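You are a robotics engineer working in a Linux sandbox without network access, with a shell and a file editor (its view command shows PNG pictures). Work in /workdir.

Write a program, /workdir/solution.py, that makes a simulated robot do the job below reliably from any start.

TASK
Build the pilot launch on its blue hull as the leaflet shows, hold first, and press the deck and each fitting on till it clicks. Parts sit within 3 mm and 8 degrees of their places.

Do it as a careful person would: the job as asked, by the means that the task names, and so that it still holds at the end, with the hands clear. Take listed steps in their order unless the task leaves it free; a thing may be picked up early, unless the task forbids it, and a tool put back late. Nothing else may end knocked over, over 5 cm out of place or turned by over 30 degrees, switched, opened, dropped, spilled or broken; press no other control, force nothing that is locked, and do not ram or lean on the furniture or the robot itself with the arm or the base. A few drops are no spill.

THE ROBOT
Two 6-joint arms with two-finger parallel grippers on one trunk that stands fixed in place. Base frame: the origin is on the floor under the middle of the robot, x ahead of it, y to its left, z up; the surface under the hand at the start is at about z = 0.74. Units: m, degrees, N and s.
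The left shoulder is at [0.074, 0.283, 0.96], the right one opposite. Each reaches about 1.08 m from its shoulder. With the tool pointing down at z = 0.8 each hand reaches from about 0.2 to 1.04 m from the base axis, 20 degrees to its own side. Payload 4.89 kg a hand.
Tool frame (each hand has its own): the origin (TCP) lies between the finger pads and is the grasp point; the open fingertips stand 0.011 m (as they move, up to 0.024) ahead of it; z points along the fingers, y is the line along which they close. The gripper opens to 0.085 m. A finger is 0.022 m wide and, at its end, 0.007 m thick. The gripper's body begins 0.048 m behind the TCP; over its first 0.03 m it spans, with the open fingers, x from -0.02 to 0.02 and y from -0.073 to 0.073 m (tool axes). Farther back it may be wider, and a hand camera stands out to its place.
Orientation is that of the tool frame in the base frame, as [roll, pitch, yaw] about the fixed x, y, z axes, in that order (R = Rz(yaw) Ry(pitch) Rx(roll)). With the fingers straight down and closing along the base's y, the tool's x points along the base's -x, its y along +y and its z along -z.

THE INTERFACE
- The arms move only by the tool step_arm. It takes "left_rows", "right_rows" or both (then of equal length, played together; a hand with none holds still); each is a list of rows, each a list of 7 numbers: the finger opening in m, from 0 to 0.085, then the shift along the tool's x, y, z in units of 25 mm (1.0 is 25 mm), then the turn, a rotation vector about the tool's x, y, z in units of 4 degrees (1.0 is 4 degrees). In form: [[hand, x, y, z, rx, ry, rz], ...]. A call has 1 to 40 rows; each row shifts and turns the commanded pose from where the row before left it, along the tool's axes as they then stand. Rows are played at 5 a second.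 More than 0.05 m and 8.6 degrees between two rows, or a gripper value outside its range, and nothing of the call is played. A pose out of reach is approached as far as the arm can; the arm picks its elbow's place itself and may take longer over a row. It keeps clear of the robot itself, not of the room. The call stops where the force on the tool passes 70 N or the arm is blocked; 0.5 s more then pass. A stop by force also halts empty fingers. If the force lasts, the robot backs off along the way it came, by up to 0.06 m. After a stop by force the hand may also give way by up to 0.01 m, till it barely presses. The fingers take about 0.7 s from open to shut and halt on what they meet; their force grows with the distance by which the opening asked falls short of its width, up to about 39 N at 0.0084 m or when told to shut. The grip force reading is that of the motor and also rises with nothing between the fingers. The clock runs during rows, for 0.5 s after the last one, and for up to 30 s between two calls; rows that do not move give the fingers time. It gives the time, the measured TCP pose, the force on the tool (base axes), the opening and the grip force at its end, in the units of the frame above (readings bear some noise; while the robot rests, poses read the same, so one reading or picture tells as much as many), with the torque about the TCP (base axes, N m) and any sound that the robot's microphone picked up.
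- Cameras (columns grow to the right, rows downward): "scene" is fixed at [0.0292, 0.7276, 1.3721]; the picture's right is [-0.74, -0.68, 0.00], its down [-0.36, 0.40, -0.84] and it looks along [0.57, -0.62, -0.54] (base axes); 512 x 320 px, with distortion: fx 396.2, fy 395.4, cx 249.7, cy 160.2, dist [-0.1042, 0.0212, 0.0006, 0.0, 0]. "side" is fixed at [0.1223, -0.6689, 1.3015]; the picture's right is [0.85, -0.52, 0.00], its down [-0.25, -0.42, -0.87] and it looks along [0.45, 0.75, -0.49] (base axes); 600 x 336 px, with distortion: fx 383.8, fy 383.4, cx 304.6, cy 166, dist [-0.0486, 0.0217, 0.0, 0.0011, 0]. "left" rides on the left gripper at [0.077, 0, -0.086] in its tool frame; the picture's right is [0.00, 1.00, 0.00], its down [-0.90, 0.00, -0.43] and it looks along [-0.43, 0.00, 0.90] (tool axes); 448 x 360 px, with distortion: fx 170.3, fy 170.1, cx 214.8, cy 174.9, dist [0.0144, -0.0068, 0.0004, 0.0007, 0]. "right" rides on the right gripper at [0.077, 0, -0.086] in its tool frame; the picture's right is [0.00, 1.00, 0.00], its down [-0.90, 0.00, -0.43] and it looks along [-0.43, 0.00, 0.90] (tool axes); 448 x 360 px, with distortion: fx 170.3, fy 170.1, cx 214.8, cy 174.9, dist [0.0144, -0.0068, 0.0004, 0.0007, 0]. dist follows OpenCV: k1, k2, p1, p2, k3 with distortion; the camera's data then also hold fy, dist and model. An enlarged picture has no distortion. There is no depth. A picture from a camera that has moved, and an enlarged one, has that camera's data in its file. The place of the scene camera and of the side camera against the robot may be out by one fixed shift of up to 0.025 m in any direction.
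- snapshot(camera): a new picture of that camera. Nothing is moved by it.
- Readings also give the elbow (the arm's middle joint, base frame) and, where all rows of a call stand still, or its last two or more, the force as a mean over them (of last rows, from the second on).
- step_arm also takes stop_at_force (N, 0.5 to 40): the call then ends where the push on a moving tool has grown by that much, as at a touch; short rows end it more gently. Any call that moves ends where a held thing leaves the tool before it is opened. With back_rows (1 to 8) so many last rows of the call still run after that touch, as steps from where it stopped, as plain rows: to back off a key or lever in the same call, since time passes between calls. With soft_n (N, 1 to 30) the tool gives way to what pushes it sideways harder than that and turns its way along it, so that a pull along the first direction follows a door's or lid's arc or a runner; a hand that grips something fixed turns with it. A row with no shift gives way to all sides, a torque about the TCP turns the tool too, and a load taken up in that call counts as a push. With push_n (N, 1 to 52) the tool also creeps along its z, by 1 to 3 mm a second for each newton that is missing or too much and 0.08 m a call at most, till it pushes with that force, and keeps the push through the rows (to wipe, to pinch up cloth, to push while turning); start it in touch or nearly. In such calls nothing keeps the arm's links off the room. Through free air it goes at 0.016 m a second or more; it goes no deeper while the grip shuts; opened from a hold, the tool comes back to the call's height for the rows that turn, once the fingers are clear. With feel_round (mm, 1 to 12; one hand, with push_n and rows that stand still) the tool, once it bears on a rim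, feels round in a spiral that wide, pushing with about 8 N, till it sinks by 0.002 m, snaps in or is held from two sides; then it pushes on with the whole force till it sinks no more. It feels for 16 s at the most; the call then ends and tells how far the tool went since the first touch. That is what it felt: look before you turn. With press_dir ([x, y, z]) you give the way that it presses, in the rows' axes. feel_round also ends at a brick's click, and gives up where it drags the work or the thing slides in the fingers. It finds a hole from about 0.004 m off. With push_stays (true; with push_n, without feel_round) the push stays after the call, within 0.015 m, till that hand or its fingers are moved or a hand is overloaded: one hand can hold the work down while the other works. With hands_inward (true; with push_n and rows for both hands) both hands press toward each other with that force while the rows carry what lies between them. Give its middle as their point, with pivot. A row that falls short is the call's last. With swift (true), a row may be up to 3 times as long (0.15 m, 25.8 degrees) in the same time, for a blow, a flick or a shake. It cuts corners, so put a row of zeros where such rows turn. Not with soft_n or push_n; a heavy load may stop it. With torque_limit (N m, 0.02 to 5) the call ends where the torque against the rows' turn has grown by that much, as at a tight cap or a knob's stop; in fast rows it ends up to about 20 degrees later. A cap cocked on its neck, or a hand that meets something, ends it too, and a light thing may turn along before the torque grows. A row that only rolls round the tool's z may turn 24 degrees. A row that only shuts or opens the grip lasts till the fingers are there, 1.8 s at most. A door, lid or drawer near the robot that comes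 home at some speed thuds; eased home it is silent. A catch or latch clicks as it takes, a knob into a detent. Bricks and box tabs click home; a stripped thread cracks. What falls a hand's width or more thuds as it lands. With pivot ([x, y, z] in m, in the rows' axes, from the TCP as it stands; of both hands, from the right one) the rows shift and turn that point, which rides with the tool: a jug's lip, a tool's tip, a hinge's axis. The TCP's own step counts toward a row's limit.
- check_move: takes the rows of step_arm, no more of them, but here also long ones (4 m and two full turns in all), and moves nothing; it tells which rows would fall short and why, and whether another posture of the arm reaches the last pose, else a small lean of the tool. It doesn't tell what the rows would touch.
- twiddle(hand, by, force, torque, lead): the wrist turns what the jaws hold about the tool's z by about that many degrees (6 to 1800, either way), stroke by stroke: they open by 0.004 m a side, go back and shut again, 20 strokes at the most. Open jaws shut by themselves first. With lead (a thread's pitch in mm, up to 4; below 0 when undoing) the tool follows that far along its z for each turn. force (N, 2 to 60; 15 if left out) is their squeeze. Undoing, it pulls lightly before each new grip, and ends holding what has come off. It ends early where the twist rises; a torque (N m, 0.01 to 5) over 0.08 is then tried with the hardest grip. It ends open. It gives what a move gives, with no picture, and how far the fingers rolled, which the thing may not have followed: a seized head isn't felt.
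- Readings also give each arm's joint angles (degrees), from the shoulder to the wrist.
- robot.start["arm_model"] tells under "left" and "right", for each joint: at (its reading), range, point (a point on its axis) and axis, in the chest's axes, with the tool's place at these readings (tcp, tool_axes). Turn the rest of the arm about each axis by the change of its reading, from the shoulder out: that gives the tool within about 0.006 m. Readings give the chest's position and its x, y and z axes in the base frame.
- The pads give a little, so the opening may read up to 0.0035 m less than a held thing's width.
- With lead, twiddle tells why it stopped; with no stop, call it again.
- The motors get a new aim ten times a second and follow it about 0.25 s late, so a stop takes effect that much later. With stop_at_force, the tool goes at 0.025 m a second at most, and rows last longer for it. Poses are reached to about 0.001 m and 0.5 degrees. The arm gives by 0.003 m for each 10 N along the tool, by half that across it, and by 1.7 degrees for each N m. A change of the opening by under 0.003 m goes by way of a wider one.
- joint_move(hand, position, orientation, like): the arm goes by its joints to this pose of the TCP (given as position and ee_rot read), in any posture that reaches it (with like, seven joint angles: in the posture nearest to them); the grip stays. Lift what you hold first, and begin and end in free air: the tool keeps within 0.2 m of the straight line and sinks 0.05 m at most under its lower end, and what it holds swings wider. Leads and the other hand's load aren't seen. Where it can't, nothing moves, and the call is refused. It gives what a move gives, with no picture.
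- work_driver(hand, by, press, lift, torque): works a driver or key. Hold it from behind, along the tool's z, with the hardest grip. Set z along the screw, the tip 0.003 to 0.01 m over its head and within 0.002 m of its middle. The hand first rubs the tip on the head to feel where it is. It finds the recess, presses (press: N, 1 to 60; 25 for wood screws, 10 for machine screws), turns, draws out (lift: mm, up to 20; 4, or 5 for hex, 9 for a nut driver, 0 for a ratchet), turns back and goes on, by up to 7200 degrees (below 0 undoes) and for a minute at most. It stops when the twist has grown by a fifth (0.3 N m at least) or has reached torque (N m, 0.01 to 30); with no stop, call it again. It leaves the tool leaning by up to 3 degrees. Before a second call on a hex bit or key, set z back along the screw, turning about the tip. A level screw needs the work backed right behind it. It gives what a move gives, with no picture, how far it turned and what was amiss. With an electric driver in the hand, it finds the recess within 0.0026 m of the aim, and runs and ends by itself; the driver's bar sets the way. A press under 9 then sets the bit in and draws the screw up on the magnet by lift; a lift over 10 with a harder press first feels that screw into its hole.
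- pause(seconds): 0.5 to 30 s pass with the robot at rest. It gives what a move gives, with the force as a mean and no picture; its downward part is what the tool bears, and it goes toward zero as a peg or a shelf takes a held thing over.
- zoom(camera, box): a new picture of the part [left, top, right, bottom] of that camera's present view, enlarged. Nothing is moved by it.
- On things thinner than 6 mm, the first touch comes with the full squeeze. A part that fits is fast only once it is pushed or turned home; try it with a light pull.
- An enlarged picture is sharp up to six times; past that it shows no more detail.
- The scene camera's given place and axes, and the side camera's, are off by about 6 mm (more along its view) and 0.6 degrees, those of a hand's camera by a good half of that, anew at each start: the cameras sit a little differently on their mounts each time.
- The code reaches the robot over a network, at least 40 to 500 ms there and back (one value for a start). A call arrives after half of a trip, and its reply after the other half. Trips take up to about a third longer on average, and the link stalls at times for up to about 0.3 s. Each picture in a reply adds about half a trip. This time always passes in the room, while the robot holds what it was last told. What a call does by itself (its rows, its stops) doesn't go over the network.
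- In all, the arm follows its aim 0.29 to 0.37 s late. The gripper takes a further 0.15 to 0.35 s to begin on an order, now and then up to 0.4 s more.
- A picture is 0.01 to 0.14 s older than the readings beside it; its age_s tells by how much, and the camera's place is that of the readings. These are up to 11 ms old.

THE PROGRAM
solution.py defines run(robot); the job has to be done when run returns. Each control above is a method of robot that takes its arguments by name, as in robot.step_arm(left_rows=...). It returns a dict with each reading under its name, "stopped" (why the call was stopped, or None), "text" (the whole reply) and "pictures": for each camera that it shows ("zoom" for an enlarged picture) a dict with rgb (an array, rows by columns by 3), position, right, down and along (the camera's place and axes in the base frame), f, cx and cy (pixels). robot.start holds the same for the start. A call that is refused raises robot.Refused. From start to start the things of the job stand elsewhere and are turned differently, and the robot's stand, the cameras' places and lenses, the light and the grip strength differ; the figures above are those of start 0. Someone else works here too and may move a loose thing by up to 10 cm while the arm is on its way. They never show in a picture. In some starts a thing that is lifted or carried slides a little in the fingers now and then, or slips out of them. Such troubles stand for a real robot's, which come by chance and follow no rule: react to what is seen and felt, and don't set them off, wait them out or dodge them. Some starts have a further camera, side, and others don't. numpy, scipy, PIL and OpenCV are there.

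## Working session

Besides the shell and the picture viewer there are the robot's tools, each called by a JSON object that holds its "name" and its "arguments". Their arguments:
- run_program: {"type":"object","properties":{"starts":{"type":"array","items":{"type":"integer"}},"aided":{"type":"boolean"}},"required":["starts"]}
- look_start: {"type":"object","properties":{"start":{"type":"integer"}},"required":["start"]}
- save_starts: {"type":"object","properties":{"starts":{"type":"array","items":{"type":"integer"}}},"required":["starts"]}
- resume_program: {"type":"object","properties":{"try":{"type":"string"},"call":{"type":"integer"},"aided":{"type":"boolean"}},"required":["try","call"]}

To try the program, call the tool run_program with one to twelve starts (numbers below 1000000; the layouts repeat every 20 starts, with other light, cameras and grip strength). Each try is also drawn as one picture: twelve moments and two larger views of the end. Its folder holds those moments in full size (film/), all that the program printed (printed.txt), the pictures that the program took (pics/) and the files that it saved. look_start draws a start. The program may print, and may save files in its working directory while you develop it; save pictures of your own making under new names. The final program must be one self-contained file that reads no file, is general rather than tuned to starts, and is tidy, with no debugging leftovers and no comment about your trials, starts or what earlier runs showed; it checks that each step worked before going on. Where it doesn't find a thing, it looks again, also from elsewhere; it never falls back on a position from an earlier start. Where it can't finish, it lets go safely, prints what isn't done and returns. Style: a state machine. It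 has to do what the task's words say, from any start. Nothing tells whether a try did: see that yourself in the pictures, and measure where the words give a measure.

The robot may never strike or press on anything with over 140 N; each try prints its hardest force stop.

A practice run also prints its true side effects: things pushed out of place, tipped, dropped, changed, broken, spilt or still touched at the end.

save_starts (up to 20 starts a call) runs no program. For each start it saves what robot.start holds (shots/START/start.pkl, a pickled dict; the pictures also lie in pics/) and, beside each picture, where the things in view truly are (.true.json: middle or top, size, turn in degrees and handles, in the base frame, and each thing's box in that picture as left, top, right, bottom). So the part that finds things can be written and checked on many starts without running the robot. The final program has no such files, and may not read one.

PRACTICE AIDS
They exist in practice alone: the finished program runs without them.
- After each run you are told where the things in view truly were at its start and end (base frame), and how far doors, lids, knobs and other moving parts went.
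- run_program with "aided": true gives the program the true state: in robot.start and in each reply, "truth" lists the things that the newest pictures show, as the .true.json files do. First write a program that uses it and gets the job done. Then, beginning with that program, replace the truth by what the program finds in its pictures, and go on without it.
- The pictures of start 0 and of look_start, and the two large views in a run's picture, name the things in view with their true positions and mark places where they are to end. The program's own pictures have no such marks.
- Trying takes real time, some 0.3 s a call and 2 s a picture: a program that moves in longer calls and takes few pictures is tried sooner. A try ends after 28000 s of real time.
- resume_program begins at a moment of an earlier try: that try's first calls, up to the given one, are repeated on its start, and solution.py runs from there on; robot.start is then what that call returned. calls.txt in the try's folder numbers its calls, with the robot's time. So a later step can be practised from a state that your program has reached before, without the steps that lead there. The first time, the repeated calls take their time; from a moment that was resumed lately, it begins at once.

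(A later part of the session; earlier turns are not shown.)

```bash
cd /workdir && ls && wc -l src/*.py && cat src/a_head.py src/b_shape.py src/c_parts.py
```

```text
base.py
body.py
cal.pkl
cal.py
cal2.pkl
dev
extra.pkl
fit1.py
fit2.py
fit3.py
fit4.py
fit5.py
fit6.py
fit7.py
geofit.py
hull0.pkl
hull1.pkl
lib.py
mont.py
mounts0.pkl
ortho.py
pics
rec.py
rect.py
runs
shots
solution.py
src
start0
tb.py
tones.pkl
tones.py
   69 src/a_head.py
  116 src/b_shape.py
   99 src/c_parts.py
   96 src/d_view.py
  151 src/e_arm.py
   84 src/f_hull.py
   77 src/g_tone.py
  146 src/h_find.py
  838 total
"""Builds the pilot launch: finds hull and parts with the hand cameras, then fits the parts in the leaflet's order."""
import copy
from dataclasses import dataclass, field
from functools import lru_cache

import cv2
import numpy as np
from scipy import ndimage
from scipy.spatial import ConvexHull
from scipy.spatial.transform import Rotation

MM = 0.001
TABLE = 0.74
HANDS = ("left", "right")
UP = np.array([0.0, 0.0, 1.0])


# ---------------------------------------------------------------- poses

def turn(vector):
    """Rotation matrix of a rotation vector in degrees."""
    return cv2.Rodrigues(np.radians(np.asarray(vector, float)))[0]


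def turn_of(matrix):
    return Rotation.from_matrix(matrix).as_rotvec(degrees=True)


def pose(position=(0, 0, 0), rotation=None, yaw=0.0):
    out = np.eye(4)
    out[:3, :3] = turn([0, 0, yaw]) if rotation is None else rotation
    out[:3, 3] = position
    return out


def inverse(frame):
    return pose(-frame[:3, :3].T @ frame[:3, 3], frame[:3, :3].T)


def carry(frame, points):
    return np.asarray(points) @ frame[:3, :3].T + frame[:3, 3]


def shifted(frame, shift):
    return pose(frame[:3, 3] + shift, frame[:3, :3])


def twist(vector):
    """Pose of a shift in m followed by a rotation vector in degrees."""
    return pose(vector[:3], turn(vector[3:]))


def yaw_of(frame):
    return np.degrees(np.arctan2(frame[1, 0], frame[0, 0]))


def wrap(angle, period=360.0):
    return (angle + period / 2) % period - period / 2


def unit(vectors):
    return vectors / np.maximum(np.linalg.norm(vectors, axis=-1, keepdims=True), 1e-12)


def apart(a, b):
    """Distance and angle between two poses."""
    return np.linalg.norm(a[:3, 3] - b[:3, 3]), np.linalg.norm(turn_of(a[:3, :3].T @ b[:3, :3]))


# ---------------------------------------------------------------- shapes

class Solid:
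    """A convex body of one colour, given by its corners in mm."""

    def __init__(self, corners, tone, fillet=0.0):
        self.corners = np.asarray(corners, float) * MM
        self.tone, self.fillet = tone, fillet * MM
        self.mesh = ConvexHull(self.corners)
        self.planes = np.unique(self.mesh.equations.round(7), axis=0)

    def edge_samples(self, spacing):
        """Rows of point, direction, both face normals, length and fillet along every edge."""
        rows = []
        normals = self.mesh.equations[:, :3]
        for face, neighbours in enumerate(self.mesh.neighbors):
            for k, other in enumerate(neighbours):
                if other < face or normals[face] @ normals[other] > 0.9999:
                    continue
                a, b = self.corners[np.delete(self.mesh.simplices[face], k)]
                length = np.linalg.norm(b - a)
                count = max(1, round(length / spacing))
                fillet = self.fillet if normals[face] @ normals[other] < 0.2 else 0.0
                for share in (np.arange(count) + 0.5) / count:
                    rows.append([*(a + share * (b - a)), *((b - a) / length), *normals[face], *normals[other],
                                 length / count, fillet])
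        return np.array(rows)

    def skin_samples(self, spacing):
        """Evenly strewn points of the surface and their normals."""
        triangles = self.corners[self.mesh.simplices]
        sides = triangles[:, 1:] - triangles[:, :1]
        areas = np.cumsum(np.linalg.norm(np.cross(sides[:, 0], sides[:, 1]), axis=1) / 2)
        count = max(4, int(areas[-1] / spacing ** 2))
        faces = np.searchsorted(areas, (np.arange(count) + 0.5) / count * areas[-1])
        shares = np.outer(np.arange(1, count + 1), [0.754878, 0.569840]) % 1
        shares = np.where(shares.sum(1, keepdims=True) > 1, 1 - shares, shares)
        points = triangles[faces, 0] + np.einsum("nk,nkd->nd", shares, sides[faces])
        return points, self.mesh.equations[faces, :3]

    def hides(self, points, eye):
        """Whether this body stands between each point and the eye."""
        rays = unit(eye - points)
        depth = (points + 0.5 * MM * rays) @ self.planes[:, :3].T + self.planes[:, 3] + 0.03 * MM
        slope = rays @ self.planes[:, :3].T
        cross = -depth / np.where(np.abs(slope) < 1e-9, 1e-9, slope)
        enter = np.where(slope < -1e-9, cross, 0.0).max(1).clip(0)
        leave = np.where(slope >= -1e-9, cross, np.inf).min(1)
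        return enter < np.minimum(leave, np.linalg.norm(eye - points, axis=1) - 0.025)


def block(length, width, bottom, top, tone, x=0.0, y=0.0, fillet=0.0, chamfer=0.0):
    levels = [(bottom, 0.0), (top, chamfer)] + ([(top - chamfer, 0.0)] if chamfer else [])
    return Solid([(x + i * (length / 2 - inset), y + j * (width / 2 - inset), z)
                  for z, inset in levels for i in (-1, 1) for j in (-1, 1)], tone, fillet)


def turned(profile, tone, x=0.0, y=0.0, z=0.0, axis="z", fillet=0.0):
    """A body of revolution from (radius, place along the axis) pairs."""
    angles = np.linspace(0, 2 * np.pi, 32, endpoint=False)
    points = np.array([(r * np.cos(a), r * np.sin(a), h) for r, h in profile for a in angles])
    order = {"z": [0, 1, 2], "y": [0, 2, 1], "x": [2, 0, 1]}[axis]
    return Solid(points[:, order] + (x, y, z), tone, fillet)


def peg(radius, bottom, top, x=0.0, y=0.0, chamfer=1.0):
    return turned([(radius, bottom), (radius, top - chamfer), (radius - chamfer, top)], "grey", x, y)


class Shape:
    """Solids in one frame, with the sample points that pictures are compared with."""

    def __init__(self, solids, spacing=1.5, creases=True):
        self.solids, self.creases = solids, creases
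        edges = [solid.edge_samples(spacing * MM) for solid in solids]
        self.edge_owner = np.concatenate([np.full(len(rows), k) for k, rows in enumerate(edges)])
        self.edges = np.vstack(edges)
        skins = [solid.skin_samples(1.5 * spacing * MM) for solid in solids]
        self.skin_owner = np.concatenate([np.full(len(points), k) for k, (points, _) in enumerate(skins)])
        self.skin = np.vstack([points for points, _ in skins])
        self.skin_normal = np.vstack([normals for _, normals in skins])
        self.corners = np.vstack([solid.corners for solid in self.solids])
        self.low, self.high = self.corners.min(0), self.corners.max(0)
        self.middle = (self.low + self.high) / 2
        self.radius = np.linalg.norm(self.corners - self.middle, axis=1).max()

    def hides(self, points, eye, owners=None):
        hidden = np.zeros(len(points), bool)
        for k, solid in enumerate(self.solids):
            test = ~hidden if owners is None else ~hidden & (owners != k)
            if test.any():
                hidden[test] = solid.hides(points[test], eye)
        return hidden

    def outline(self, eye):
        """Points, directions and lengths of the contours and sharp creases seen from the eye."""
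        point, first, second = self.edges[:, :3], self.edges[:, 6:9], self.edges[:, 9:12]
        facing_first = ((eye - point) * first).sum(1) > 0
        facing_second = ((eye - point) * second).sum(1) > 0
        contour = facing_first != facing_second
        crease = facing_first & facing_second & ((first * second).sum(1) < 0.75) & self.creases
        index = np.flatnonzero(contour | crease)
        index = index[~self.hides(point[index], eye, self.edge_owner[index])]
        rows = self.edges[index]
        bisector = rows[:, 6:9] + rows[:, 9:12]
        outward = unit(np.cross(rows[:, 3:6], eye - rows[:, :3]))
        outward *= np.sign((outward * bisector).sum(1))[:, None]
        outward = np.where(contour[index, None], outward, unit(bisector))
        return rows[:, :3] + rows[:, 13:] * (outward - bisector), rows[:, 3:6], rows[:, 12]

    def face(self, eye):
        """Numbers of the surface points seen from the eye."""
        index = np.flatnonzero((unit(eye - self.skin) * self.skin_normal).sum(1) > 0.25)
        return index[~self.hides(self.skin[index], eye, self.skin_owner[index])]




# ---------------------------------------------------------------- the kit, in mm, x towards the bow

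@dataclass(eq=False)
class Grip:
    """Where fingers take a part: closing direction (0 is across), width, place along x, band of heights."""
    angle: float
    width: float
    low: float
    high: float
    x: float = 0.0


@dataclass(eq=False)
class Kind:
    """A kind of part: shape, seats on the hull, the yaw after which it looks the same (0 if round), grips."""
    name: str
    shape: Shape
    seats: list
    period: float
    grips: list
    clicks: bool = True


def both_sides(make):
    return [make(side) for side in (-1, 1)]


KIT = [
    Kind("trim weight", Shape([block(18, 34, 0, 16, "lead", fillet=1)]),
         [(78, 0, 36)], 180, [Grip(0, 34, 7.5, 16), Grip(90, 18, 7.5, 16)], clicks=False),
    Kind("battery", Shape([block(56, 30, 0, 20, "green", fillet=4)]),
         [(29, 0, 36)], 180, [Grip(0, 30, 8, 17), Grip(90, 56, 8, 17)], clicks=False),
    Kind("motor", Shape([block(28, 24, 0, 20, "steel", fillet=4), block(4, 24, 0, 20, "red", x=16, fillet=1.5),
                         block(4, 21, 0, 20, "steel", x=-16, fillet=1.5),
                         turned([(3.8, -27), (3.8, -18)], "brass", z=11, axis="x")]),
         [(-29, 0, 36)], 360, [Grip(0, 24, 8, 17)], clicks=False),
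    Kind("servo", Shape([block(26, 14, 0, 22, "blue", fillet=0.8), turned([(6.5, 25), (6.5, 27)], "white")]),
         [(-77, 0, 36)], 180, [Grip(0, 14, 8.5, 22), Grip(90, 26, 8.5, 22)], clicks=False),
    Kind("deck", Shape([block(202, 88, 0, 10, "plank", fillet=2), block(82, 48, 10, 16, "grey", x=40, chamfer=1.4),
                        block(40, 38, 10, 30, "white", x=-40, fillet=1.5), peg(6, 30, 37, x=-40),
                        block(10, 20, 10, 16, "grey", x=-84, chamfer=1.4)], spacing=2.5),
         [(0, 0, 70)], 360, [Grip(90, 40, 13, 30, x=-40), Grip(0, 38, 13, 30, x=-34)]),
    Kind("bollard", Shape([turned([(6.5, 0), (6.5, 16)], "dark"), turned([(8, 16), (8, 18), (6, 20)], "dark")]),
         [(x, y, 70) for x in (-147, 125) for y in (-35, 35)], 0, [Grip(0, 16, 4, 19)]),
    Kind("winch", Shape([block(20, 30, 0, 10.5, "dark", fillet=0.8),
                         *both_sides(lambda side: block(16, 3, 10.5, 26, "dark", y=13.5 * side, fillet=0.8)),
                         turned([(5.1, -12), (5.1, 12)], "brass", z=17.5, axis="y")]),
         [(152, 0, 70)], 180, [Grip(0, 30, 4, 24), Grip(90, 20, 3, 10)]),
    Kind("towing post", Shape([turned([(10, 0), (10, 9), (7.5, 12.6)], "brass"),
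                               turned([(7.5, 12.6), (7.5, 21)], "brass"),
                               turned([(7.5, 21), (10, 23.5), (10, 25), (8, 26)], "brass")]),
         [(-127, 0, 70)], 0, [Grip(0, 20, 3, 25)]),
    Kind("life raft", Shape([block(15.5, 26, 0, 11, "dark", fillet=0.8),
                             turned([(9, -16), (9, 16)], "white", z=17, axis="y", fillet=1),
                             *both_sides(lambda side: turned([(9.2, -0.8), (9.2, 0.8)], "orange", y=8 * side, z=17,
                                                             axis="y"))]),
         [(-84, 0, 80)], 180, [Grip(0, 32, 7, 24), Grip(90, 18, 7, 20)]),
    Kind("cabin", Shape([block(88, 54, 0, 26, "white", fillet=2), block(46, 40, 26, 32, "grey", x=12, chamfer=1.4),
                         peg(3, 26, 33, x=-31)], spacing=2),
         [(40, 0, 80)], 360, [Grip(0, 54, 6, 25)]),
    Kind("smoke stack", Shape([turned([(13, 0), (13, 16.5)], "red"), turned([(13, 16.5), (13, 22)], "white"),
                               turned([(13, 22), (13, 26)], "red"), turned([(13, 26), (13, 34)], "dark")]),
         [(-40, 0, 100)], 0, [Grip(0, 26, 8, 32)]),
    Kind("vent", Shape([turned([(6.5, 0), (6.5, 13)], "green"),
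                        turned([(6.5, 13), (9, 15), (9, 18), (5.7, 20.6)], "green")]),
         [(9, 0, 106)], 0, [Grip(0, 18, 4, 19)]),
    Kind("wheelhouse", Shape([block(52, 46, 0, 27, "orange", fillet=2), block(47, 41, 27, 33, "grey", chamfer=1.4),
                              *[block(0.4, 12, 13, 23, "glass", x=26, y=y) for y in (-14, 0, 14)],
                              *[block(12, 0.4, 13, 23, "glass", x=x, y=y) for x in (2, 16) for y in (-23, 23)]]),
         [(52, 0, 106)], 360, [Grip(0, 46, 6, 26), Grip(90, 52, 8, 26)]),
    Kind("roof", Shape([block(56, 50, 0, 10, "white", fillet=1.5), peg(3, 10, 17, x=-14), peg(4.5, 10, 17, x=14),
                        block(5, 44, 7, 9, "dark", x=30.5)]),
         [(52, 0, 133)], 360, [Grip(0, 50, 2, 10)]),
    Kind("radar dome", Shape([turned([(9.8, 0), (11, 6)], "white"), turned([(11, 6), (11, 8)], "blue"),
                              turned([(11, 8), (11, 12), (9, 16), (5, 18)], "white")]),
         [(66, 0, 143)], 0, [Grip(0, 22, 2.5, 13)]),
    Kind("mast", Shape([turned([(7.5, 0), (7.5, 16)], "yellow"), turned([(2.9, 16), (2.9, 56)], "yellow"),
                        turned([(4.25, 36), (4.25, 41)], "red"), turned([(4.25, 46), (4.25, 51)], "white")]),
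         [(38, 0, 143)], 0, [Grip(0, 15, 3, 16)]),
]

HALF_BEAM = [(-165, 52.1), (-150, 54.1), (-130, 56.3), (-120, 57.2), (-100, 58.5), (-80, 59.5), (-60, 60.1),
             (0, 60.3), (60, 60.2), (70, 59.7), (80, 58.9), (90, 57.4), (100, 55.1), (110, 52.3), (120, 48.9),
             (130, 44.7), (140, 40.0), (150, 34.7), (160, 28.5), (170, 21.3), (180, 13.3), (194.6, 0.6)]


def hull_slab(bottom, top, tone, grown=0.0):
    return Solid([(x + grown * np.sign(x), side * (y + grown), z)
                  for x, y in HALF_BEAM for side in (-1, 1) for z in (bottom, top)], tone)


HULL_TOP = [hull_slab(69.98, 70, "mint"), block(196, 82, 70, 76, "grey", chamfer=1.4),
            block(14, 24, 70, 76, "grey", x=152, chamfer=1.4), peg(4.4, 70, 77, x=-127),
            *[peg(2.9, 70, 77, x, y) for x in (-147, 125) for y in (-35, 35)]]
HULL_MARKS = Shape(HULL_TOP, creases=False)
HULL = Shape([*HULL_TOP, hull_slab(8, 69.9, "blue", 3), block(320, 136, 0, 10, "plank", x=7),
              *[block(14, 136, 10, 36, "dark", x=x) for x in (-137, 0, 95)]], spacing=2.5)
```

```bash
cd /workdir && cat src/d_view.py src/e_arm.py
```

```text
# ---------------------------------------------------------------- pictures

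CAMERA = pose((0.077, 0, -0.086), np.column_stack([(0, 1, 0), unit(np.array([-0.9028, 0, -0.43])),
                                                    unit(np.array([-0.43, 0, 0.9028]))]))


class View:
    """An enlarged picture of a hand camera, with the camera's place and what stands in front of it."""

    def __init__(self, picture, tool, mount, screens=()):
        self.tool, self.frame, self.screens = tool, tool @ CAMERA @ mount, list(screens)
        self.f, self.centre = picture["f"], np.array([picture["cx"], picture["cy"]])
        self.rgb = np.asarray(picture["rgb"])
        self.size = np.array(self.rgb.shape[1::-1])
        root = np.sqrt(self.rgb.astype(np.float32) + 12)
        self.smooth = cv2.GaussianBlur(root / root.mean(), (0, 0), 0.9)

    @property
    def eye(self):
        return self.frame[:3, 3]

    def project(self, points):
        local = (np.asarray(points) - self.eye) @ self.frame[:3, :3]
        return self.centre + self.f * local[..., :2] / np.maximum(local[..., 2:], 1e-3)

    def on_level(self, pixels, height):
        """Where the rays through these pixels meet a level plane."""
        local = (np.asarray(pixels, float) - self.centre) / self.f
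        rays = local @ self.frame[:3, :2].T + self.frame[:3, 2]
        return self.eye + rays * (height - self.eye[2]) / np.minimum(rays[..., 2:], -1e-3)

    def inside(self, pixels, margin=2):
        return ((pixels >= margin) & (pixels <= self.size - 1 - margin)).all(-1)

    def shows(self, points, margin=2):
        shown = self.inside(self.project(points), margin)
        for shape, frame in self.screens:
            if shown.any():
                back = inverse(frame)
                shown[shown] = ~shape.hides(carry(back, points[shown]), carry(back, self.eye))
        return shown

    def outline(self, shape, frame):
        """The shape's visible edge points, their pixels, the normals there and the lengths in pixels."""
        points, directions, lengths = shape.outline(carry(inverse(frame), self.eye))
        points, directions = carry(frame, points), directions @ frame[:3, :3].T
        keep = self.shows(points)
        points, directions, lengths = points[keep], directions[keep], lengths[keep]
        pixels = self.project(points)
        steps = self.project(points + directions * lengths[:, None]) - pixels
        return points, pixels, unit(steps) @ np.array([[0, -1.0], [1.0, 0]]), np.linalg.norm(steps, axis=1)

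    def edge_offsets(self, pixels, normals, reach):
        """Offset along each normal to the most likely edge within reach pixels, and how clear that edge is."""
        half = int(2.5 * reach) + 3
        steps = np.arange(-half, half + 1.0)
        line = pixels[:, None] + steps[None, :, None] * normals[:, None]
        sideways = normals[:, None, ::-1] * (1.5, -1.5)
        profile = sum(cv2.remap(self.smooth, (line + k * sideways).astype(np.float32), None, cv2.INTER_LINEAR,
                                borderMode=cv2.BORDER_REPLICATE) for k in (-1, 0, 1)) / 3
        slope = np.linalg.norm(profile[:, 2:] - profile[:, :-2], axis=2) / 2
        before, here, after = slope[:, :-2], slope[:, 1:-1], slope[:, 2:]
        place = steps[2:-2] + (0.5 * (before - after) / np.minimum(before - 2 * here + after, -1e-9)).clip(-1, 1)
        clear = ((here >= before) & (here > after)) * here ** 2 / (here ** 2 + 0.03 ** 2)
        best = (clear * np.sqrt(here) * np.exp(-0.5 * (place / reach) ** 2)).argmax(1)
        rows = np.arange(len(pixels))
        return place[rows, best], clear[rows, best]

    def measure(self, shape, frame, reach):
        """Edge points, how their pixel offsets change as they move, these offsets, and weights."""
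        points, pixels, normals, lengths = self.outline(shape, frame)
        if not len(points):
            return points, points, lengths, lengths, lengths
        offsets, clear = self.edge_offsets(pixels, normals, reach)
        depth = (points - self.eye) @ self.frame[:3, 2]
        local = np.column_stack([self.f * normals, -((pixels - self.centre) * normals).sum(1)])
        return points, local @ self.frame[:3, :3].T / depth[:, None], offsets, clear, lengths


def leverage(points, pulls, frame):
    """How the offsets of edge points change with a twist about the frame's axes."""
    axes = frame[:3, :3]
    return np.hstack([pulls @ axes, np.radians(np.cross(points - frame[:3, 3], pulls) @ axes)])


def robust_step(rows, offsets, weights, scale, spread, so_far):
    """Least-squares step that discounts outliers and keeps the total change within its likely spread."""
    step = np.zeros(rows.shape[1])
    for width in (2.0, 1.4, 1.0, 0.7, 0.7):
        trust = weights / (1 + ((offsets - rows @ step) / (width * scale)) ** 2) ** 2
        scaled = rows * spread
        normal = scaled.T @ (scaled * trust[:, None]) + np.eye(len(spread))
        step = spread * np.linalg.solve(normal, scaled.T @ (trust * offsets) - so_far / spread)
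    return step




# ---------------------------------------------------------------- the arms

OPEN = 0.085
DOWN = np.diag([-1.0, 1.0, -1.0])


def fingertip(gap):
    """How far the fingertips stand ahead of the TCP at this opening."""
    return 0.011 + 0.0571 * (np.sqrt(1 - (0.635 - (OPEN - gap) / 0.1142) ** 2) - 0.772)


@lru_cache(maxsize=None)
def gripper_shape(gap_mm):
    tip, half = fingertip(gap_mm * MM) / MM, gap_mm / 2
    limbs = [[(tip, 11, half, half + 7), (tip - 38, 11, half, half + 7.5)],
             [(tip - 6, 6, half + 5, half + 12), (tip - 12, 7.5, half + 5, half + 13.5),
              (tip - 38, 7.5, half, half + 17)],
             [(tip - 37, 14, half, half + 18), (tip - 45, 20, half - 2, half + 31), (-78, 20, 5, 62 + half / 4)]]
    fingers = [Solid([(i * x, side * y, z) for z, x, *across in limb for i in (-1, 1) for y in across], "dark")
               for limb in limbs for side in (-1, 1)]
    return Shape([*fingers, block(40, 76, -105, -48, "dark"), block(80, 140, -300, -78, "dark"),
                  block(154, 40, -125, -82, "dark", x=23)], spacing=20)


def gripper(gap):
    return gripper_shape(round(gap / MM))


def tool_at(position, yaw=0.0, lean=0.0):
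    """Tool pointing down, its camera looking towards yaw, its fingers leaning that way."""
    return pose(position, turn([0, 0, yaw]) @ turn([0, -lean, 0]) @ DOWN)


def tilt_and_yaw(frame):
    axis = np.cross(-UP, frame[:3, 2])
    tilt = unit(axis) * np.degrees(np.arccos(np.clip(-frame[2, 2], -1, 1)))
    return tilt, yaw_of(turn(-tilt) @ frame[:3, :3] @ DOWN)


class Arm:
    """One arm with its hand and camera. It keeps the commanded pose, the last readings and what was heard."""

    def __init__(self, robot, hand):
        self.robot, self.hand = robot, hand
        self.side = 1 if hand == "left" else -1
        self.base = np.add(robot.start["chest position"], robot.start["arm_model"][hand]["point"][0])
        self.rest = tool_at(self.base + (0.40, 0.20 * self.side, 0.12))
        lens = robot.start["pictures"][hand]
        self.focal, self.centre = lens["f"], np.array([lens["cx"], lens["cy"]])
        self.size = np.array(lens["rgb"].shape[1::-1])
        self.mount = np.eye(4)
        self.sounds = []
        self.read(robot.start)
        self.aim, self.opening = self.tool, OPEN

    def read(self, reply):
        hand = self.hand
        axes = Rotation.from_euler("xyz", reply[f"{hand}_ee_rot"], degrees=True).as_matrix()
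        self.tool = pose(reply[f"{hand}_position"], axes)
        self.gap = reply[f"{hand}_finger_gap"]
        self.force = np.array(reply.get(f"{hand}_mean force") or reply[f"{hand}_contact_force"])
        self.stopped = reply.get("stopped")
        self.listen(reply)

    def listen(self, reply):
        self.sounds += [line for line in reply["text"].splitlines() if line.startswith("heard")]

    def heard(self, *words):
        return any(word in sound for sound in self.sounds for word in words)

    def bearing(self, wrist):
        """Direction of the arm's plane when the wrist is at this point."""
        x, y = wrist[:2] - self.base[:2]
        return np.degrees(np.arctan2(y, x) + self.side * np.arcsin(0.134 / max(np.hypot(x, y), 0.2)))

    def roll(self, frame):
        wrist = carry(frame, (0, 0, -0.242))
        return wrap(tilt_and_yaw(frame)[1] - self.bearing(wrist))

    def slack(self, frame):
        """How much reach is to spare at this tool pose; below zero the arm can't take it."""
        wrist = carry(frame, (0, 0, -0.242))
        outward, sideways, _ = turn([0, 0, self.bearing(wrist)]).T
        forearm_end = wrist - 0.1 * unit(np.cross(frame[:3, 2], sideways)) - self.base
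        stretch = np.hypot(forearm_end @ outward, forearm_end[2])
        cramped = min(wrist[0] - 0.26, (frame[:3, 3] - self.base) @ outward - 0.24)
        return min(0.805 - stretch, cramped, 0.005 * (165 - abs(self.roll(frame))))

    def leg(self, start, end, stride):
        """Poses along a straight line; the wrist rolls the way that keeps it off its stops."""
        (tilt_a, _), (tilt_b, _) = tilt_and_yaw(start), tilt_and_yaw(end)
        roll_a, roll_b = self.roll(start), self.roll(end)

        def between(share):
            position = start[:3, 3] + share * (end[:3, 3] - start[:3, 3])
            tilt = turn(tilt_a + share * (tilt_b - tilt_a))
            yaw = roll_a + share * (roll_b - roll_a) + self.bearing(position + 0.242 * tilt[:, 2])
            return pose(position, tilt @ turn([0, 0, yaw]) @ DOWN)

        count = max(1, int(np.ceil(apart(start, end)[0] / stride)))
        while True:
            poses = [between(share) for share in np.linspace(0, 1, count + 1)]
            if all(apart(a, b)[1] < 8.2 for a, b in zip(poses, poses[1:])):
                return poses[1:]
            count += 1

    def rows(self, start, poses):
        steps = [inverse(a) @ b for a, b in zip([start, *poses], poses)]
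        return [[float(v) for v in (self.opening, *step[:3, 3] / 0.025, *turn_of(step[:3, :3]) / 4)]
                for step in steps]

    def play(self, poses, **options):
        """Plays one row for each pose; tells whether all were played."""
        for first in range(0, len(poses), 40):
            part = poses[first:first + 40]
            self.read(self.robot.step_arm(**{f"{self.hand}_rows": self.rows(self.aim, part)}, **options))
            if self.stopped or "push_n" in options:
                self.aim = self.tool
                return not self.stopped
            self.aim = part[-1]
        return True

    def path(self, targets, stride):
        poses = [self.aim]
        for target in targets:
            poses += self.leg(poses[-1], target, stride)
        return poses[1:]

    def move(self, *targets, stride=0.045, **options):
        """Goes through free air by way of these poses and settles; tells whether it arrived."""
        if not self.play(self.path(targets, stride) + [targets[-1]] * 3, **options):
            return False
        distance, angle = apart(self.tool, self.aim)
        return distance < 0.006 and angle < 3

    def set_fingers(self, opening):
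        self.opening = float(np.clip(opening, 0, OPEN))
        self.play([self.aim] * 2)

    def look(self, points, screens=()):
        """The most enlarged picture that holds these points."""
        local = carry(inverse(self.tool @ CAMERA @ self.mount), points)
        pixels = self.centre + self.focal * local[:, :2] / np.maximum(local[:, 2:], 0.02)
        low, high = pixels.min(0).clip(0, self.size), pixels.max(0).clip(0, self.size)
        extent = self.size * np.clip(((high - low) / self.size).max(), 1 / 6, 1)
        corner = ((low + high - extent) / 2).clip(0, self.size - extent)
        reply = self.robot.zoom(camera=self.hand, box=[int(round(v)) for v in (*corner, *(corner + extent))])
        self.listen(reply)
        return View(reply["pictures"]["zoom"], self.tool, self.mount, [(gripper(self.gap), self.tool), *screens])
```

```bash
cd /workdir && cat src/f_hull.py src/g_tone.py src/h_find.py
```

```text
# ---------------------------------------------------------------- finding the hull

def greenness(rgb):
    red, green, blue = np.moveaxis(np.log(rgb.astype(np.float32) + 15), -1, 0)
    return green - 0.75 * red - 0.25 * blue


def spot_hull(views):
    """Rough pose of the hull from its green top in wide pictures, or None."""
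    cell = 0.004
    xs, ys = np.arange(0.3, 1.1, cell), np.arange(-0.6, 0.6, cell)
    grid = np.stack([*np.meshgrid(xs, ys, indexing="ij"), np.full((len(xs), len(ys)), TABLE + 0.07)], -1)
    votes = np.zeros(grid.shape[:2], np.float32)
    for view in views:
        green = greenness(cv2.GaussianBlur(view.rgb, (0, 0), 0.8))
        green = np.tanh((green - np.median(green[:len(green) // 2]) - 0.17) / 0.05)
        votes += (cv2.remap(green, view.project(grid).astype(np.float32), None, cv2.INTER_LINEAR)
                  * view.shows(grid.reshape(-1, 3)).reshape(votes.shape))
    span = np.arange(-54, 55) * cell / MM
    patch = np.stack(np.meshgrid(span, span, indexing="ij"), -1)
    best, found = 0.15 * len(views), None
    for yaw in range(-180, 180, 3):
        x, y = np.moveaxis(patch @ turn([0, 0, yaw])[:2, :2], -1, 0)
        top = (np.abs(y) < np.interp(x, *np.transpose(HALF_BEAM), left=0, right=0)) & ((abs(x) > 98) | (abs(y) > 41))
        match = cv2.filter2D(votes, -1, (top / top.sum()).astype(np.float32), borderType=cv2.BORDER_CONSTANT)
        i, j = np.unravel_index(match.argmax(), match.shape)
        if match[i, j] > best:
            best, found = match[i, j], pose((xs[i], ys[j], TABLE), yaw=yaw)
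    return found


def box_corners(low, high):
    return np.array([(x, y, z) for x in (low[0], high[0]) for y in (low[1], high[1]) for z in (low[2], high[2])])


def stance(arm, eye, yaw, lean=0.0):
    """Tool pose that brings the camera to this point, or as near to it as the arm reaches."""
    frame = tool_at((0, 0, 0), yaw, lean)
    frame = shifted(frame, eye - carry(frame, CAMERA[:3, 3]))
    home = arm.base + (0.55, 0, 0) - frame[:3, 3]
    for share in np.arange(0, 1, 0.02):
        drawn_in = shifted(frame, share * home * (1, 1, 0))
        if arm.slack(drawn_in) > 0.003:
            break
    return drawn_in


HULL_LOOKS = [((-0.06, 0.04, 0.35), 0, 0), ((-0.01, 0.10, 0.31), -90, 0), ((-0.20, 0.04, 0.24), 0, 25),
              ((-0.01, 0.05, 0.26), 0, -20), ((-0.01, -0.02, 0.33), 90, 0)]
HULL_ENDS = [box_corners((0.085, -0.062, 0.07), (0.20, 0.062, 0.077)),
             box_corners((-0.175, -0.064, 0.07), (-0.08, 0.064, 0.077))]


def green_edges(view):
    """The view with only the borders of the hull's green left to see."""
    red, green, blue = np.moveaxis(cv2.GaussianBlur(view.rgb.astype(np.float32), (0, 0), 0.9), -1, 0)
    excess = green - 0.75 * red - 0.25 * blue
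    view = copy.copy(view)
    view.smooth = np.repeat(0.25 * np.clip(excess / max(np.percentile(excess, 90), 5), 0, 1.2)[..., None], 3, -1)
    return view


def calibrate(albums, hull):
    """Fits the hull's pose and each camera's seat on its mount; also gives the least share of edges met."""
    albums = [[green_edges(view) for view in views] for views in albums]
    spread = np.array([0.01, 0.01, 0.002, 1e-4, 1e-4, 3] + ([0.004] * 3 + [0.5] * 3) * len(albums))
    total = np.zeros(len(spread))
    for reach in (7, 6, 4, 3, 2, 1.4, 1, 0.7, 0.7):
        frame = hull @ twist(total[:6])
        table = []
        for number, views in enumerate(albums, 1):
            columns = slice(6 * number, 6 * number + 6)
            for view in views:
                view.frame = view.tool @ CAMERA @ twist(total[columns])
                points, pulls, offsets, clear, lengths = view.measure(HULL_MARKS, frame, 2.5 * reach)
                rows = np.zeros((len(points), len(spread)))
                rows[:, :6], rows[:, columns] = leverage(points, pulls, frame), -leverage(points, pulls, view.frame)
                table.append((rows, offsets, clear * lengths / 10, np.full(len(points), number)))
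        rows, offsets, weights, numbers = map(np.concatenate, zip(*table))
        total += robust_step(rows, offsets, weights, 2 * reach, spread, total)
    met = min(np.mean(np.abs(offsets[numbers == number + 1]) < 1.2) for number in range(len(albums)))
    return hull @ twist(total[:6]), [twist(part) for part in total[6:].reshape(-1, 6)], met


# ---------------------------------------------------------------- colours

# Each tone: its tolerance in tint, and a chain of (redness, blueness, brightness) against the bare table.
TONES = {
    "wood": (0.035, [(0, 0, 0.05), (0, 0, -0.1), (0.01, 0, -0.5)]),
    "plank": (0.03, [(0.07, -0.1, -0.1), (0.11, -0.19, -0.2), (0.1, -0.15, -0.55)]),
    "dark": (0.045, [(-0.04, 0.07, -1.8), (-0.08, 0.15, -1.0), (-0.11, 0.22, -0.75), (-0.11, 0.22, -0.25)]),
    "glass": (0.08, [(-0.08, 0.15, -0.3), (0.05, 0.05, -0.8), (0.0, 0.05, -1.5)]),
    "lead": (0.04, [(-0.05, 0.1, -1.2), (-0.11, 0.21, -0.6), (-0.13, 0.25, -0.05)]),
    "grey": (0.04, [(-0.1, 0.19, -0.5), (-0.13, 0.23, 0.1)]),
    "white": (0.04, [(-0.06, 0.12, -0.35), (-0.1, 0.17, 0.25), (-0.1, 0.17, 0.6)]),
    "steel": (0.045, [(-0.04, 0.07, -0.9), (-0.1, 0.17, -0.2), (-0.12, 0.2, 0.6)]),
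    "red": (0.1, [(0.25, 0.15, 0.0), (0.5, 0.08, -0.5), (0.95, 0.02, -0.8), (0.25, 0.08, -0.9)]),
    "orange": (0.07, [(0.2, 0.15, 0.05), (0.5, -0.1, -0.3), (0.85, -0.7, -0.6), (0.65, -0.35, -0.8)]),
    "brass": (0.06, [(-0.02, -0.15, 0.45), (0.1, -0.5, 0.1), (0.15, -0.55, -0.4), (0.26, -0.85, -0.8),
                     (0.1, -0.3, -0.85)]),
    "yellow": (0.08, [(0.05, -0.35, 0.0), (0.1, -0.8, -0.25), (0.1, -1.3, -0.4), (0.12, -0.8, -0.65)]),
    "green": (0.09, [(-0.25, 0.1, 0.25), (-0.5, -0.06, -0.15), (-0.9, -0.28, -0.55), (-0.45, -0.15, -0.95)]),
    "blue": (0.09, [(-0.14, 0.42, -0.15), (-0.3, 0.72, -0.3), (-0.2, 0.6, -1.0), (-0.1, 0.35, -0.9)]),
}
TONE_NUMBER = {name: number for number, name in enumerate(TONES)}
PALETTE_LOW, PALETTE_STEP, PALETTE_SIZE = np.array([-1.1, -1.4, -2.0]), np.array([0.02, 0.025, 0.1]), (112, 96, 28)


def tone_table():
    """How well each colour of the palette passes for each tone, from 0 to 255."""
    palette = (np.indices(PALETTE_SIZE).reshape(3, -1).T * PALETTE_STEP + PALETTE_LOW).astype(np.float32)
    table = []
    for tolerance, chain in TONES.values():
        scale = np.array([tolerance, tolerance, 0.12], np.float32)
        colours, links = palette / scale, np.array(chain, np.float32) / scale
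        nearest = np.inf
        for a, b in zip(links, links[1:]):
            share = ((colours - a) @ (b - a) / ((b - a) @ (b - a))).clip(0, 1)
            miss = colours - a - share[:, None] * (b - a)
            nearest = np.minimum(nearest, np.einsum("nk,nk->n", miss, miss))
        table.append((255 / (1 + (nearest / 4) ** 2)).astype(np.uint8))
    return np.array(table)


TONE_TABLE = tone_table()


def log_colours(rgb):
    """Redness, blueness and brightness of each pixel on log scales."""
    red, green, blue = np.moveaxis(np.log(cv2.GaussianBlur(rgb.astype(np.float32), (0, 0), 0.7) + 12), -1, 0)
    return np.dstack([red - green, blue - green, (red + green + blue) / 3])


def wood_tint(views):
    """The commonest tint in one camera's pictures of the table."""
    tints = np.vstack([log_colours(view.rgb)[::3, ::3, :2].reshape(-1, 2) for view in views])
    counts, reds, blues = np.histogram2d(*tints.T, [np.arange(-0.1, 0.4, 0.005), np.arange(-0.6, 0.0, 0.005)])
    i, j = np.unravel_index(ndimage.gaussian_filter(counts, 4).argmax(), counts.shape)
    return np.array([reds[i], blues[j]], np.float32) + 0.0025


def against_wood(rgb, tint):
    """Log colours less the table's tint and the brightness of the bare table nearby."""
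    colours = log_colours(rgb)
    colours[..., :2] -= tint
    coarse = colours[::4, ::4]
    wood = np.exp(-0.5 * ((coarse[..., 0] / 0.025) ** 2 + (coarse[..., 1] / 0.04) ** 2))
    light = np.full(wood.shape, np.percentile(coarse[..., 2], 70), np.float32)
    for width in (30, 8):
        weight = wood * np.exp(-0.5 * ((coarse[..., 2] - light) / 0.4) ** 2)
        light += (cv2.GaussianBlur(weight * (coarse[..., 2] - light), (0, 0), width)
                  / (cv2.GaussianBlur(weight, (0, 0), width) + 0.02))
    colours[..., 2] -= cv2.resize(light, colours.shape[1::-1])
    return colours


def palette_numbers(rgb, tint):
    steps = np.round((against_wood(rgb, tint) - PALETTE_LOW) / PALETTE_STEP).astype(np.int32)
    return np.ravel_multi_index(tuple(np.moveaxis(steps, -1, 0)), PALETTE_SIZE, mode="clip").astype(np.int32)


# ---------------------------------------------------------------- finding parts

@dataclass(eq=False)
class Thing:
    """A part where it was last seen, and how much it looked like its kind."""
    kind: Kind
    frame: np.ndarray
    likeness: float = 1.0

    @property
    def middle(self):
        return carry(self.frame, self.kind.shape.middle)


@lru_cache(maxsize=4000)
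def template(shape, direction):
    """Points of the shape and of a ring round it as seen from this direction, with their tones and weights."""
    direction = unit(np.array(direction, float))
    index = shape.face(shape.middle + 0.3 * direction)
    tones = shape.skin_owner[index]
    tones = np.array([TONE_NUMBER[solid.tone] for solid in shape.solids])[tones]
    chosen, weights = [], []
    for tone in np.unique(tones):
        members = index[tones == tone]
        members = members[np.linspace(0, len(members) - 1, min(len(members), 45)).astype(int)]
        facing = shape.skin_normal[members] @ direction
        chosen.append(members)
        weights.append(facing * (np.sum(tones == tone) * facing.mean()) ** 0.75 / facing.sum())
    chosen, weights = np.concatenate(chosen), np.concatenate(weights)
    axes = np.linalg.svd(direction[None])[2][1:]
    flat = (shape.corners - shape.middle) @ axes.T
    border = flat[ConvexHull(flat).vertices]
    border = np.vstack([border, border[:1]])
    run = np.concatenate([[0], np.cumsum(np.linalg.norm(np.diff(border, axis=0), axis=1))])
    ring = np.column_stack([np.interp(np.linspace(0, run[-1], 36, endpoint=False), run, b) for b in border.T])
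    ring += 3.5 * MM * unit(np.roll(ring, -1, 0) - np.roll(ring, 1, 0)) @ np.array([[0, -1.0], [1.0, 0]])
    points = np.vstack([shape.skin[chosen], shape.middle + ring @ axes]).astype(np.float32)
    tones = [TONE_NUMBER[shape.solids[owner].tone] for owner in shape.skin_owner[chosen]] + [0] * len(ring)
    return points, np.array(tones, np.uint8), (weights / weights.sum()).astype(np.float32)


def breadth(shape, rotation):
    return np.sqrt(np.prod(np.ptp(shape.corners @ rotation[:2].T, axis=0)))


class Colours:
    """The tones in one view, and which of its pixels are screened by things known."""

    def __init__(self, view, tint):
        self.view = view
        self.numbers = palette_numbers(view.rgb, tint)
        screened = np.zeros(self.numbers.shape, np.uint8)
        for shape, frame in view.screens:
            for solid in shape.solids:
                corners = carry(frame, solid.corners)
                if ((corners - view.eye) @ view.frame[:3, 2]).min() > 0.01:
                    cv2.fillConvexPoly(screened, cv2.convexHull(view.project(corners).astype(np.int32)), 1)
        self.open = screened == 0
        self.open[[0, -1]] = self.open[:, [0, -1]] = False

    def tone(self, name):
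        return TONE_TABLE[TONE_NUMBER[name]][self.numbers] / np.float32(255)

    def likeness(self, shape, rotation, places, ring_weight=1.0):
        """How much the picture looks like the shape, so turned, with its middle at each of these places."""
        view = self.view
        direction = unit(view.eye - places.mean(0)) @ rotation
        points, tones, weights = template(shape, tuple(np.round(direction * 9).astype(int).tolist()))
        axes = view.frame[:3, :3]
        local = (((places - view.eye) @ axes).astype(np.float32)[:, None]
                 + ((points - shape.middle) @ (rotation.T @ axes)).astype(np.float32))
        scale = np.float32(view.f) / np.maximum(local[..., 2], np.float32(0.01))
        columns = (local[..., 0] * scale + np.float32(view.centre[0] + 0.5)).astype(int).clip(0, view.size[0] - 1)
        rows = (local[..., 1] * scale + np.float32(view.centre[1] + 0.5)).astype(int).clip(0, view.size[1] - 1)
        shown = self.open[rows, columns]
        match = TONE_TABLE[tones, self.numbers[rows, columns]] * shown / np.float32(255)
        count = len(weights)
        seen = shown[:, :count] @ weights
        body = match[:, :count] @ weights / np.maximum(seen, 0.75)
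        ring = (match[:, count:].sum(1) + 2) / (shown[:, count:].sum(1) + 4)
        return body * ring ** ring_weight

    def blots(self, shape, rest, level, most):
        """Pixels round which there is a blot with the shape's size and share of tones."""
        view = self.view
        per_metre = view.f / ((view.on_level(view.size / 2, level) - view.eye) @ view.frame[:3, 2])
        width = 0.3 * breadth(shape, rest) * per_metre
        step = max(1, int(width / 2.5))
        numbers, shown = self.numbers[::step, ::step], self.open[::step, ::step]
        _, tones, weights = template(shape, tuple(np.round(rest[2] * 9).astype(int).tolist()))
        shares = np.bincount(tones[:len(weights)], weights)
        maps = {tone: TONE_TABLE[tone][numbers] * shown / np.float32(255) for tone in np.flatnonzero(shares)}
        near = [cv2.GaussianBlur(image, (0, 0), width / step) for image in maps.values()]
        blot = sum(shares[tone] * np.tanh(image / shares[tone]) for tone, image in zip(maps, near))
        blot -= 0.6 * cv2.GaussianBlur(np.max(list(maps.values()), 0), (0, 0), 2.5 * width / step)
        rows, columns = np.nonzero((blot == ndimage.maximum_filter(blot, 5)) & (blot > 0.14))
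        return np.column_stack([columns, rows])[np.argsort(-blot[rows, columns])[:most]] * step

    def best_pose(self, kind, rest, place):
        """The pose near this place of the middle, resting as given, that looks most like the picture."""
        shape = kind.shape
        upright = rest[2, 2] > 0.9
        period = kind.period if upright else 360
        yaws = np.arange(0, period, 10 if shape.radius > 0.06 else 15) if period else [0]
        step, swing = max(breadth(shape, rest) / 8, shape.radius / 8, 2.5 * MM), 6
        for half in (3, 2, 1, 1):
            grid = np.indices((2 * half + 1, 2 * half + 1, 1)).reshape(3, -1).T - (half, half, 0)
            places = place + step * grid
            scores = np.array([self.likeness(shape, turn([0, 0, yaw]) @ rest, places) for yaw in yaws])
            i, j = np.unravel_index(scores.argmax(), scores.shape)
            yaw, place, step = yaws[i], places[j], step / 2
            if scores[i, j] < 0.2:
                break
            yaws, swing = (yaw + np.array([0, -swing, swing]) if period else [0]), swing / 2
        rotation = turn([0, 0, yaw]) @ rest
        return Thing(kind, pose(place - rotation @ shape.middle, rotation), float(scores[i, j]))

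    def candidates(self, kind, floor, rests=(np.eye(3),)):
        found = []
        for rest in rests:
            level = floor - ((kind.shape.corners - kind.shape.middle) @ rest[2]).min()
            for pixel in self.blots(kind.shape, rest, level, 3 + len(kind.seats)):
                found.append(self.best_pose(kind, rest, self.view.on_level(pixel, level)))
        return found


def overlap(a, b):
    """Whether the middle of one thing lies within the other."""
    for one, other in ((a, b), (b, a)):
        shape = one.kind.shape
        local = carry(inverse(one.frame), other.middle) - shape.middle
        if (np.abs(local) < (shape.high - shape.low) / 2 + 4 * MM)[:2].all() and abs(local[2]) < 0.04:
            return True
    return False


def sort_out(candidates, wanted, least=0.3):
    """The likeliest things that don't overlap, no more of each kind than is wanted."""
    wanted, chosen = list(wanted), []
    for thing in sorted(candidates, key=lambda thing: -thing.likeness * thing.kind.shape.radius ** 0.1):
        if thing.likeness > least and thing.kind in wanted and not any(overlap(thing, other) for other in chosen):
            wanted.remove(thing.kind)
            chosen.append(thing)
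    return chosen
```

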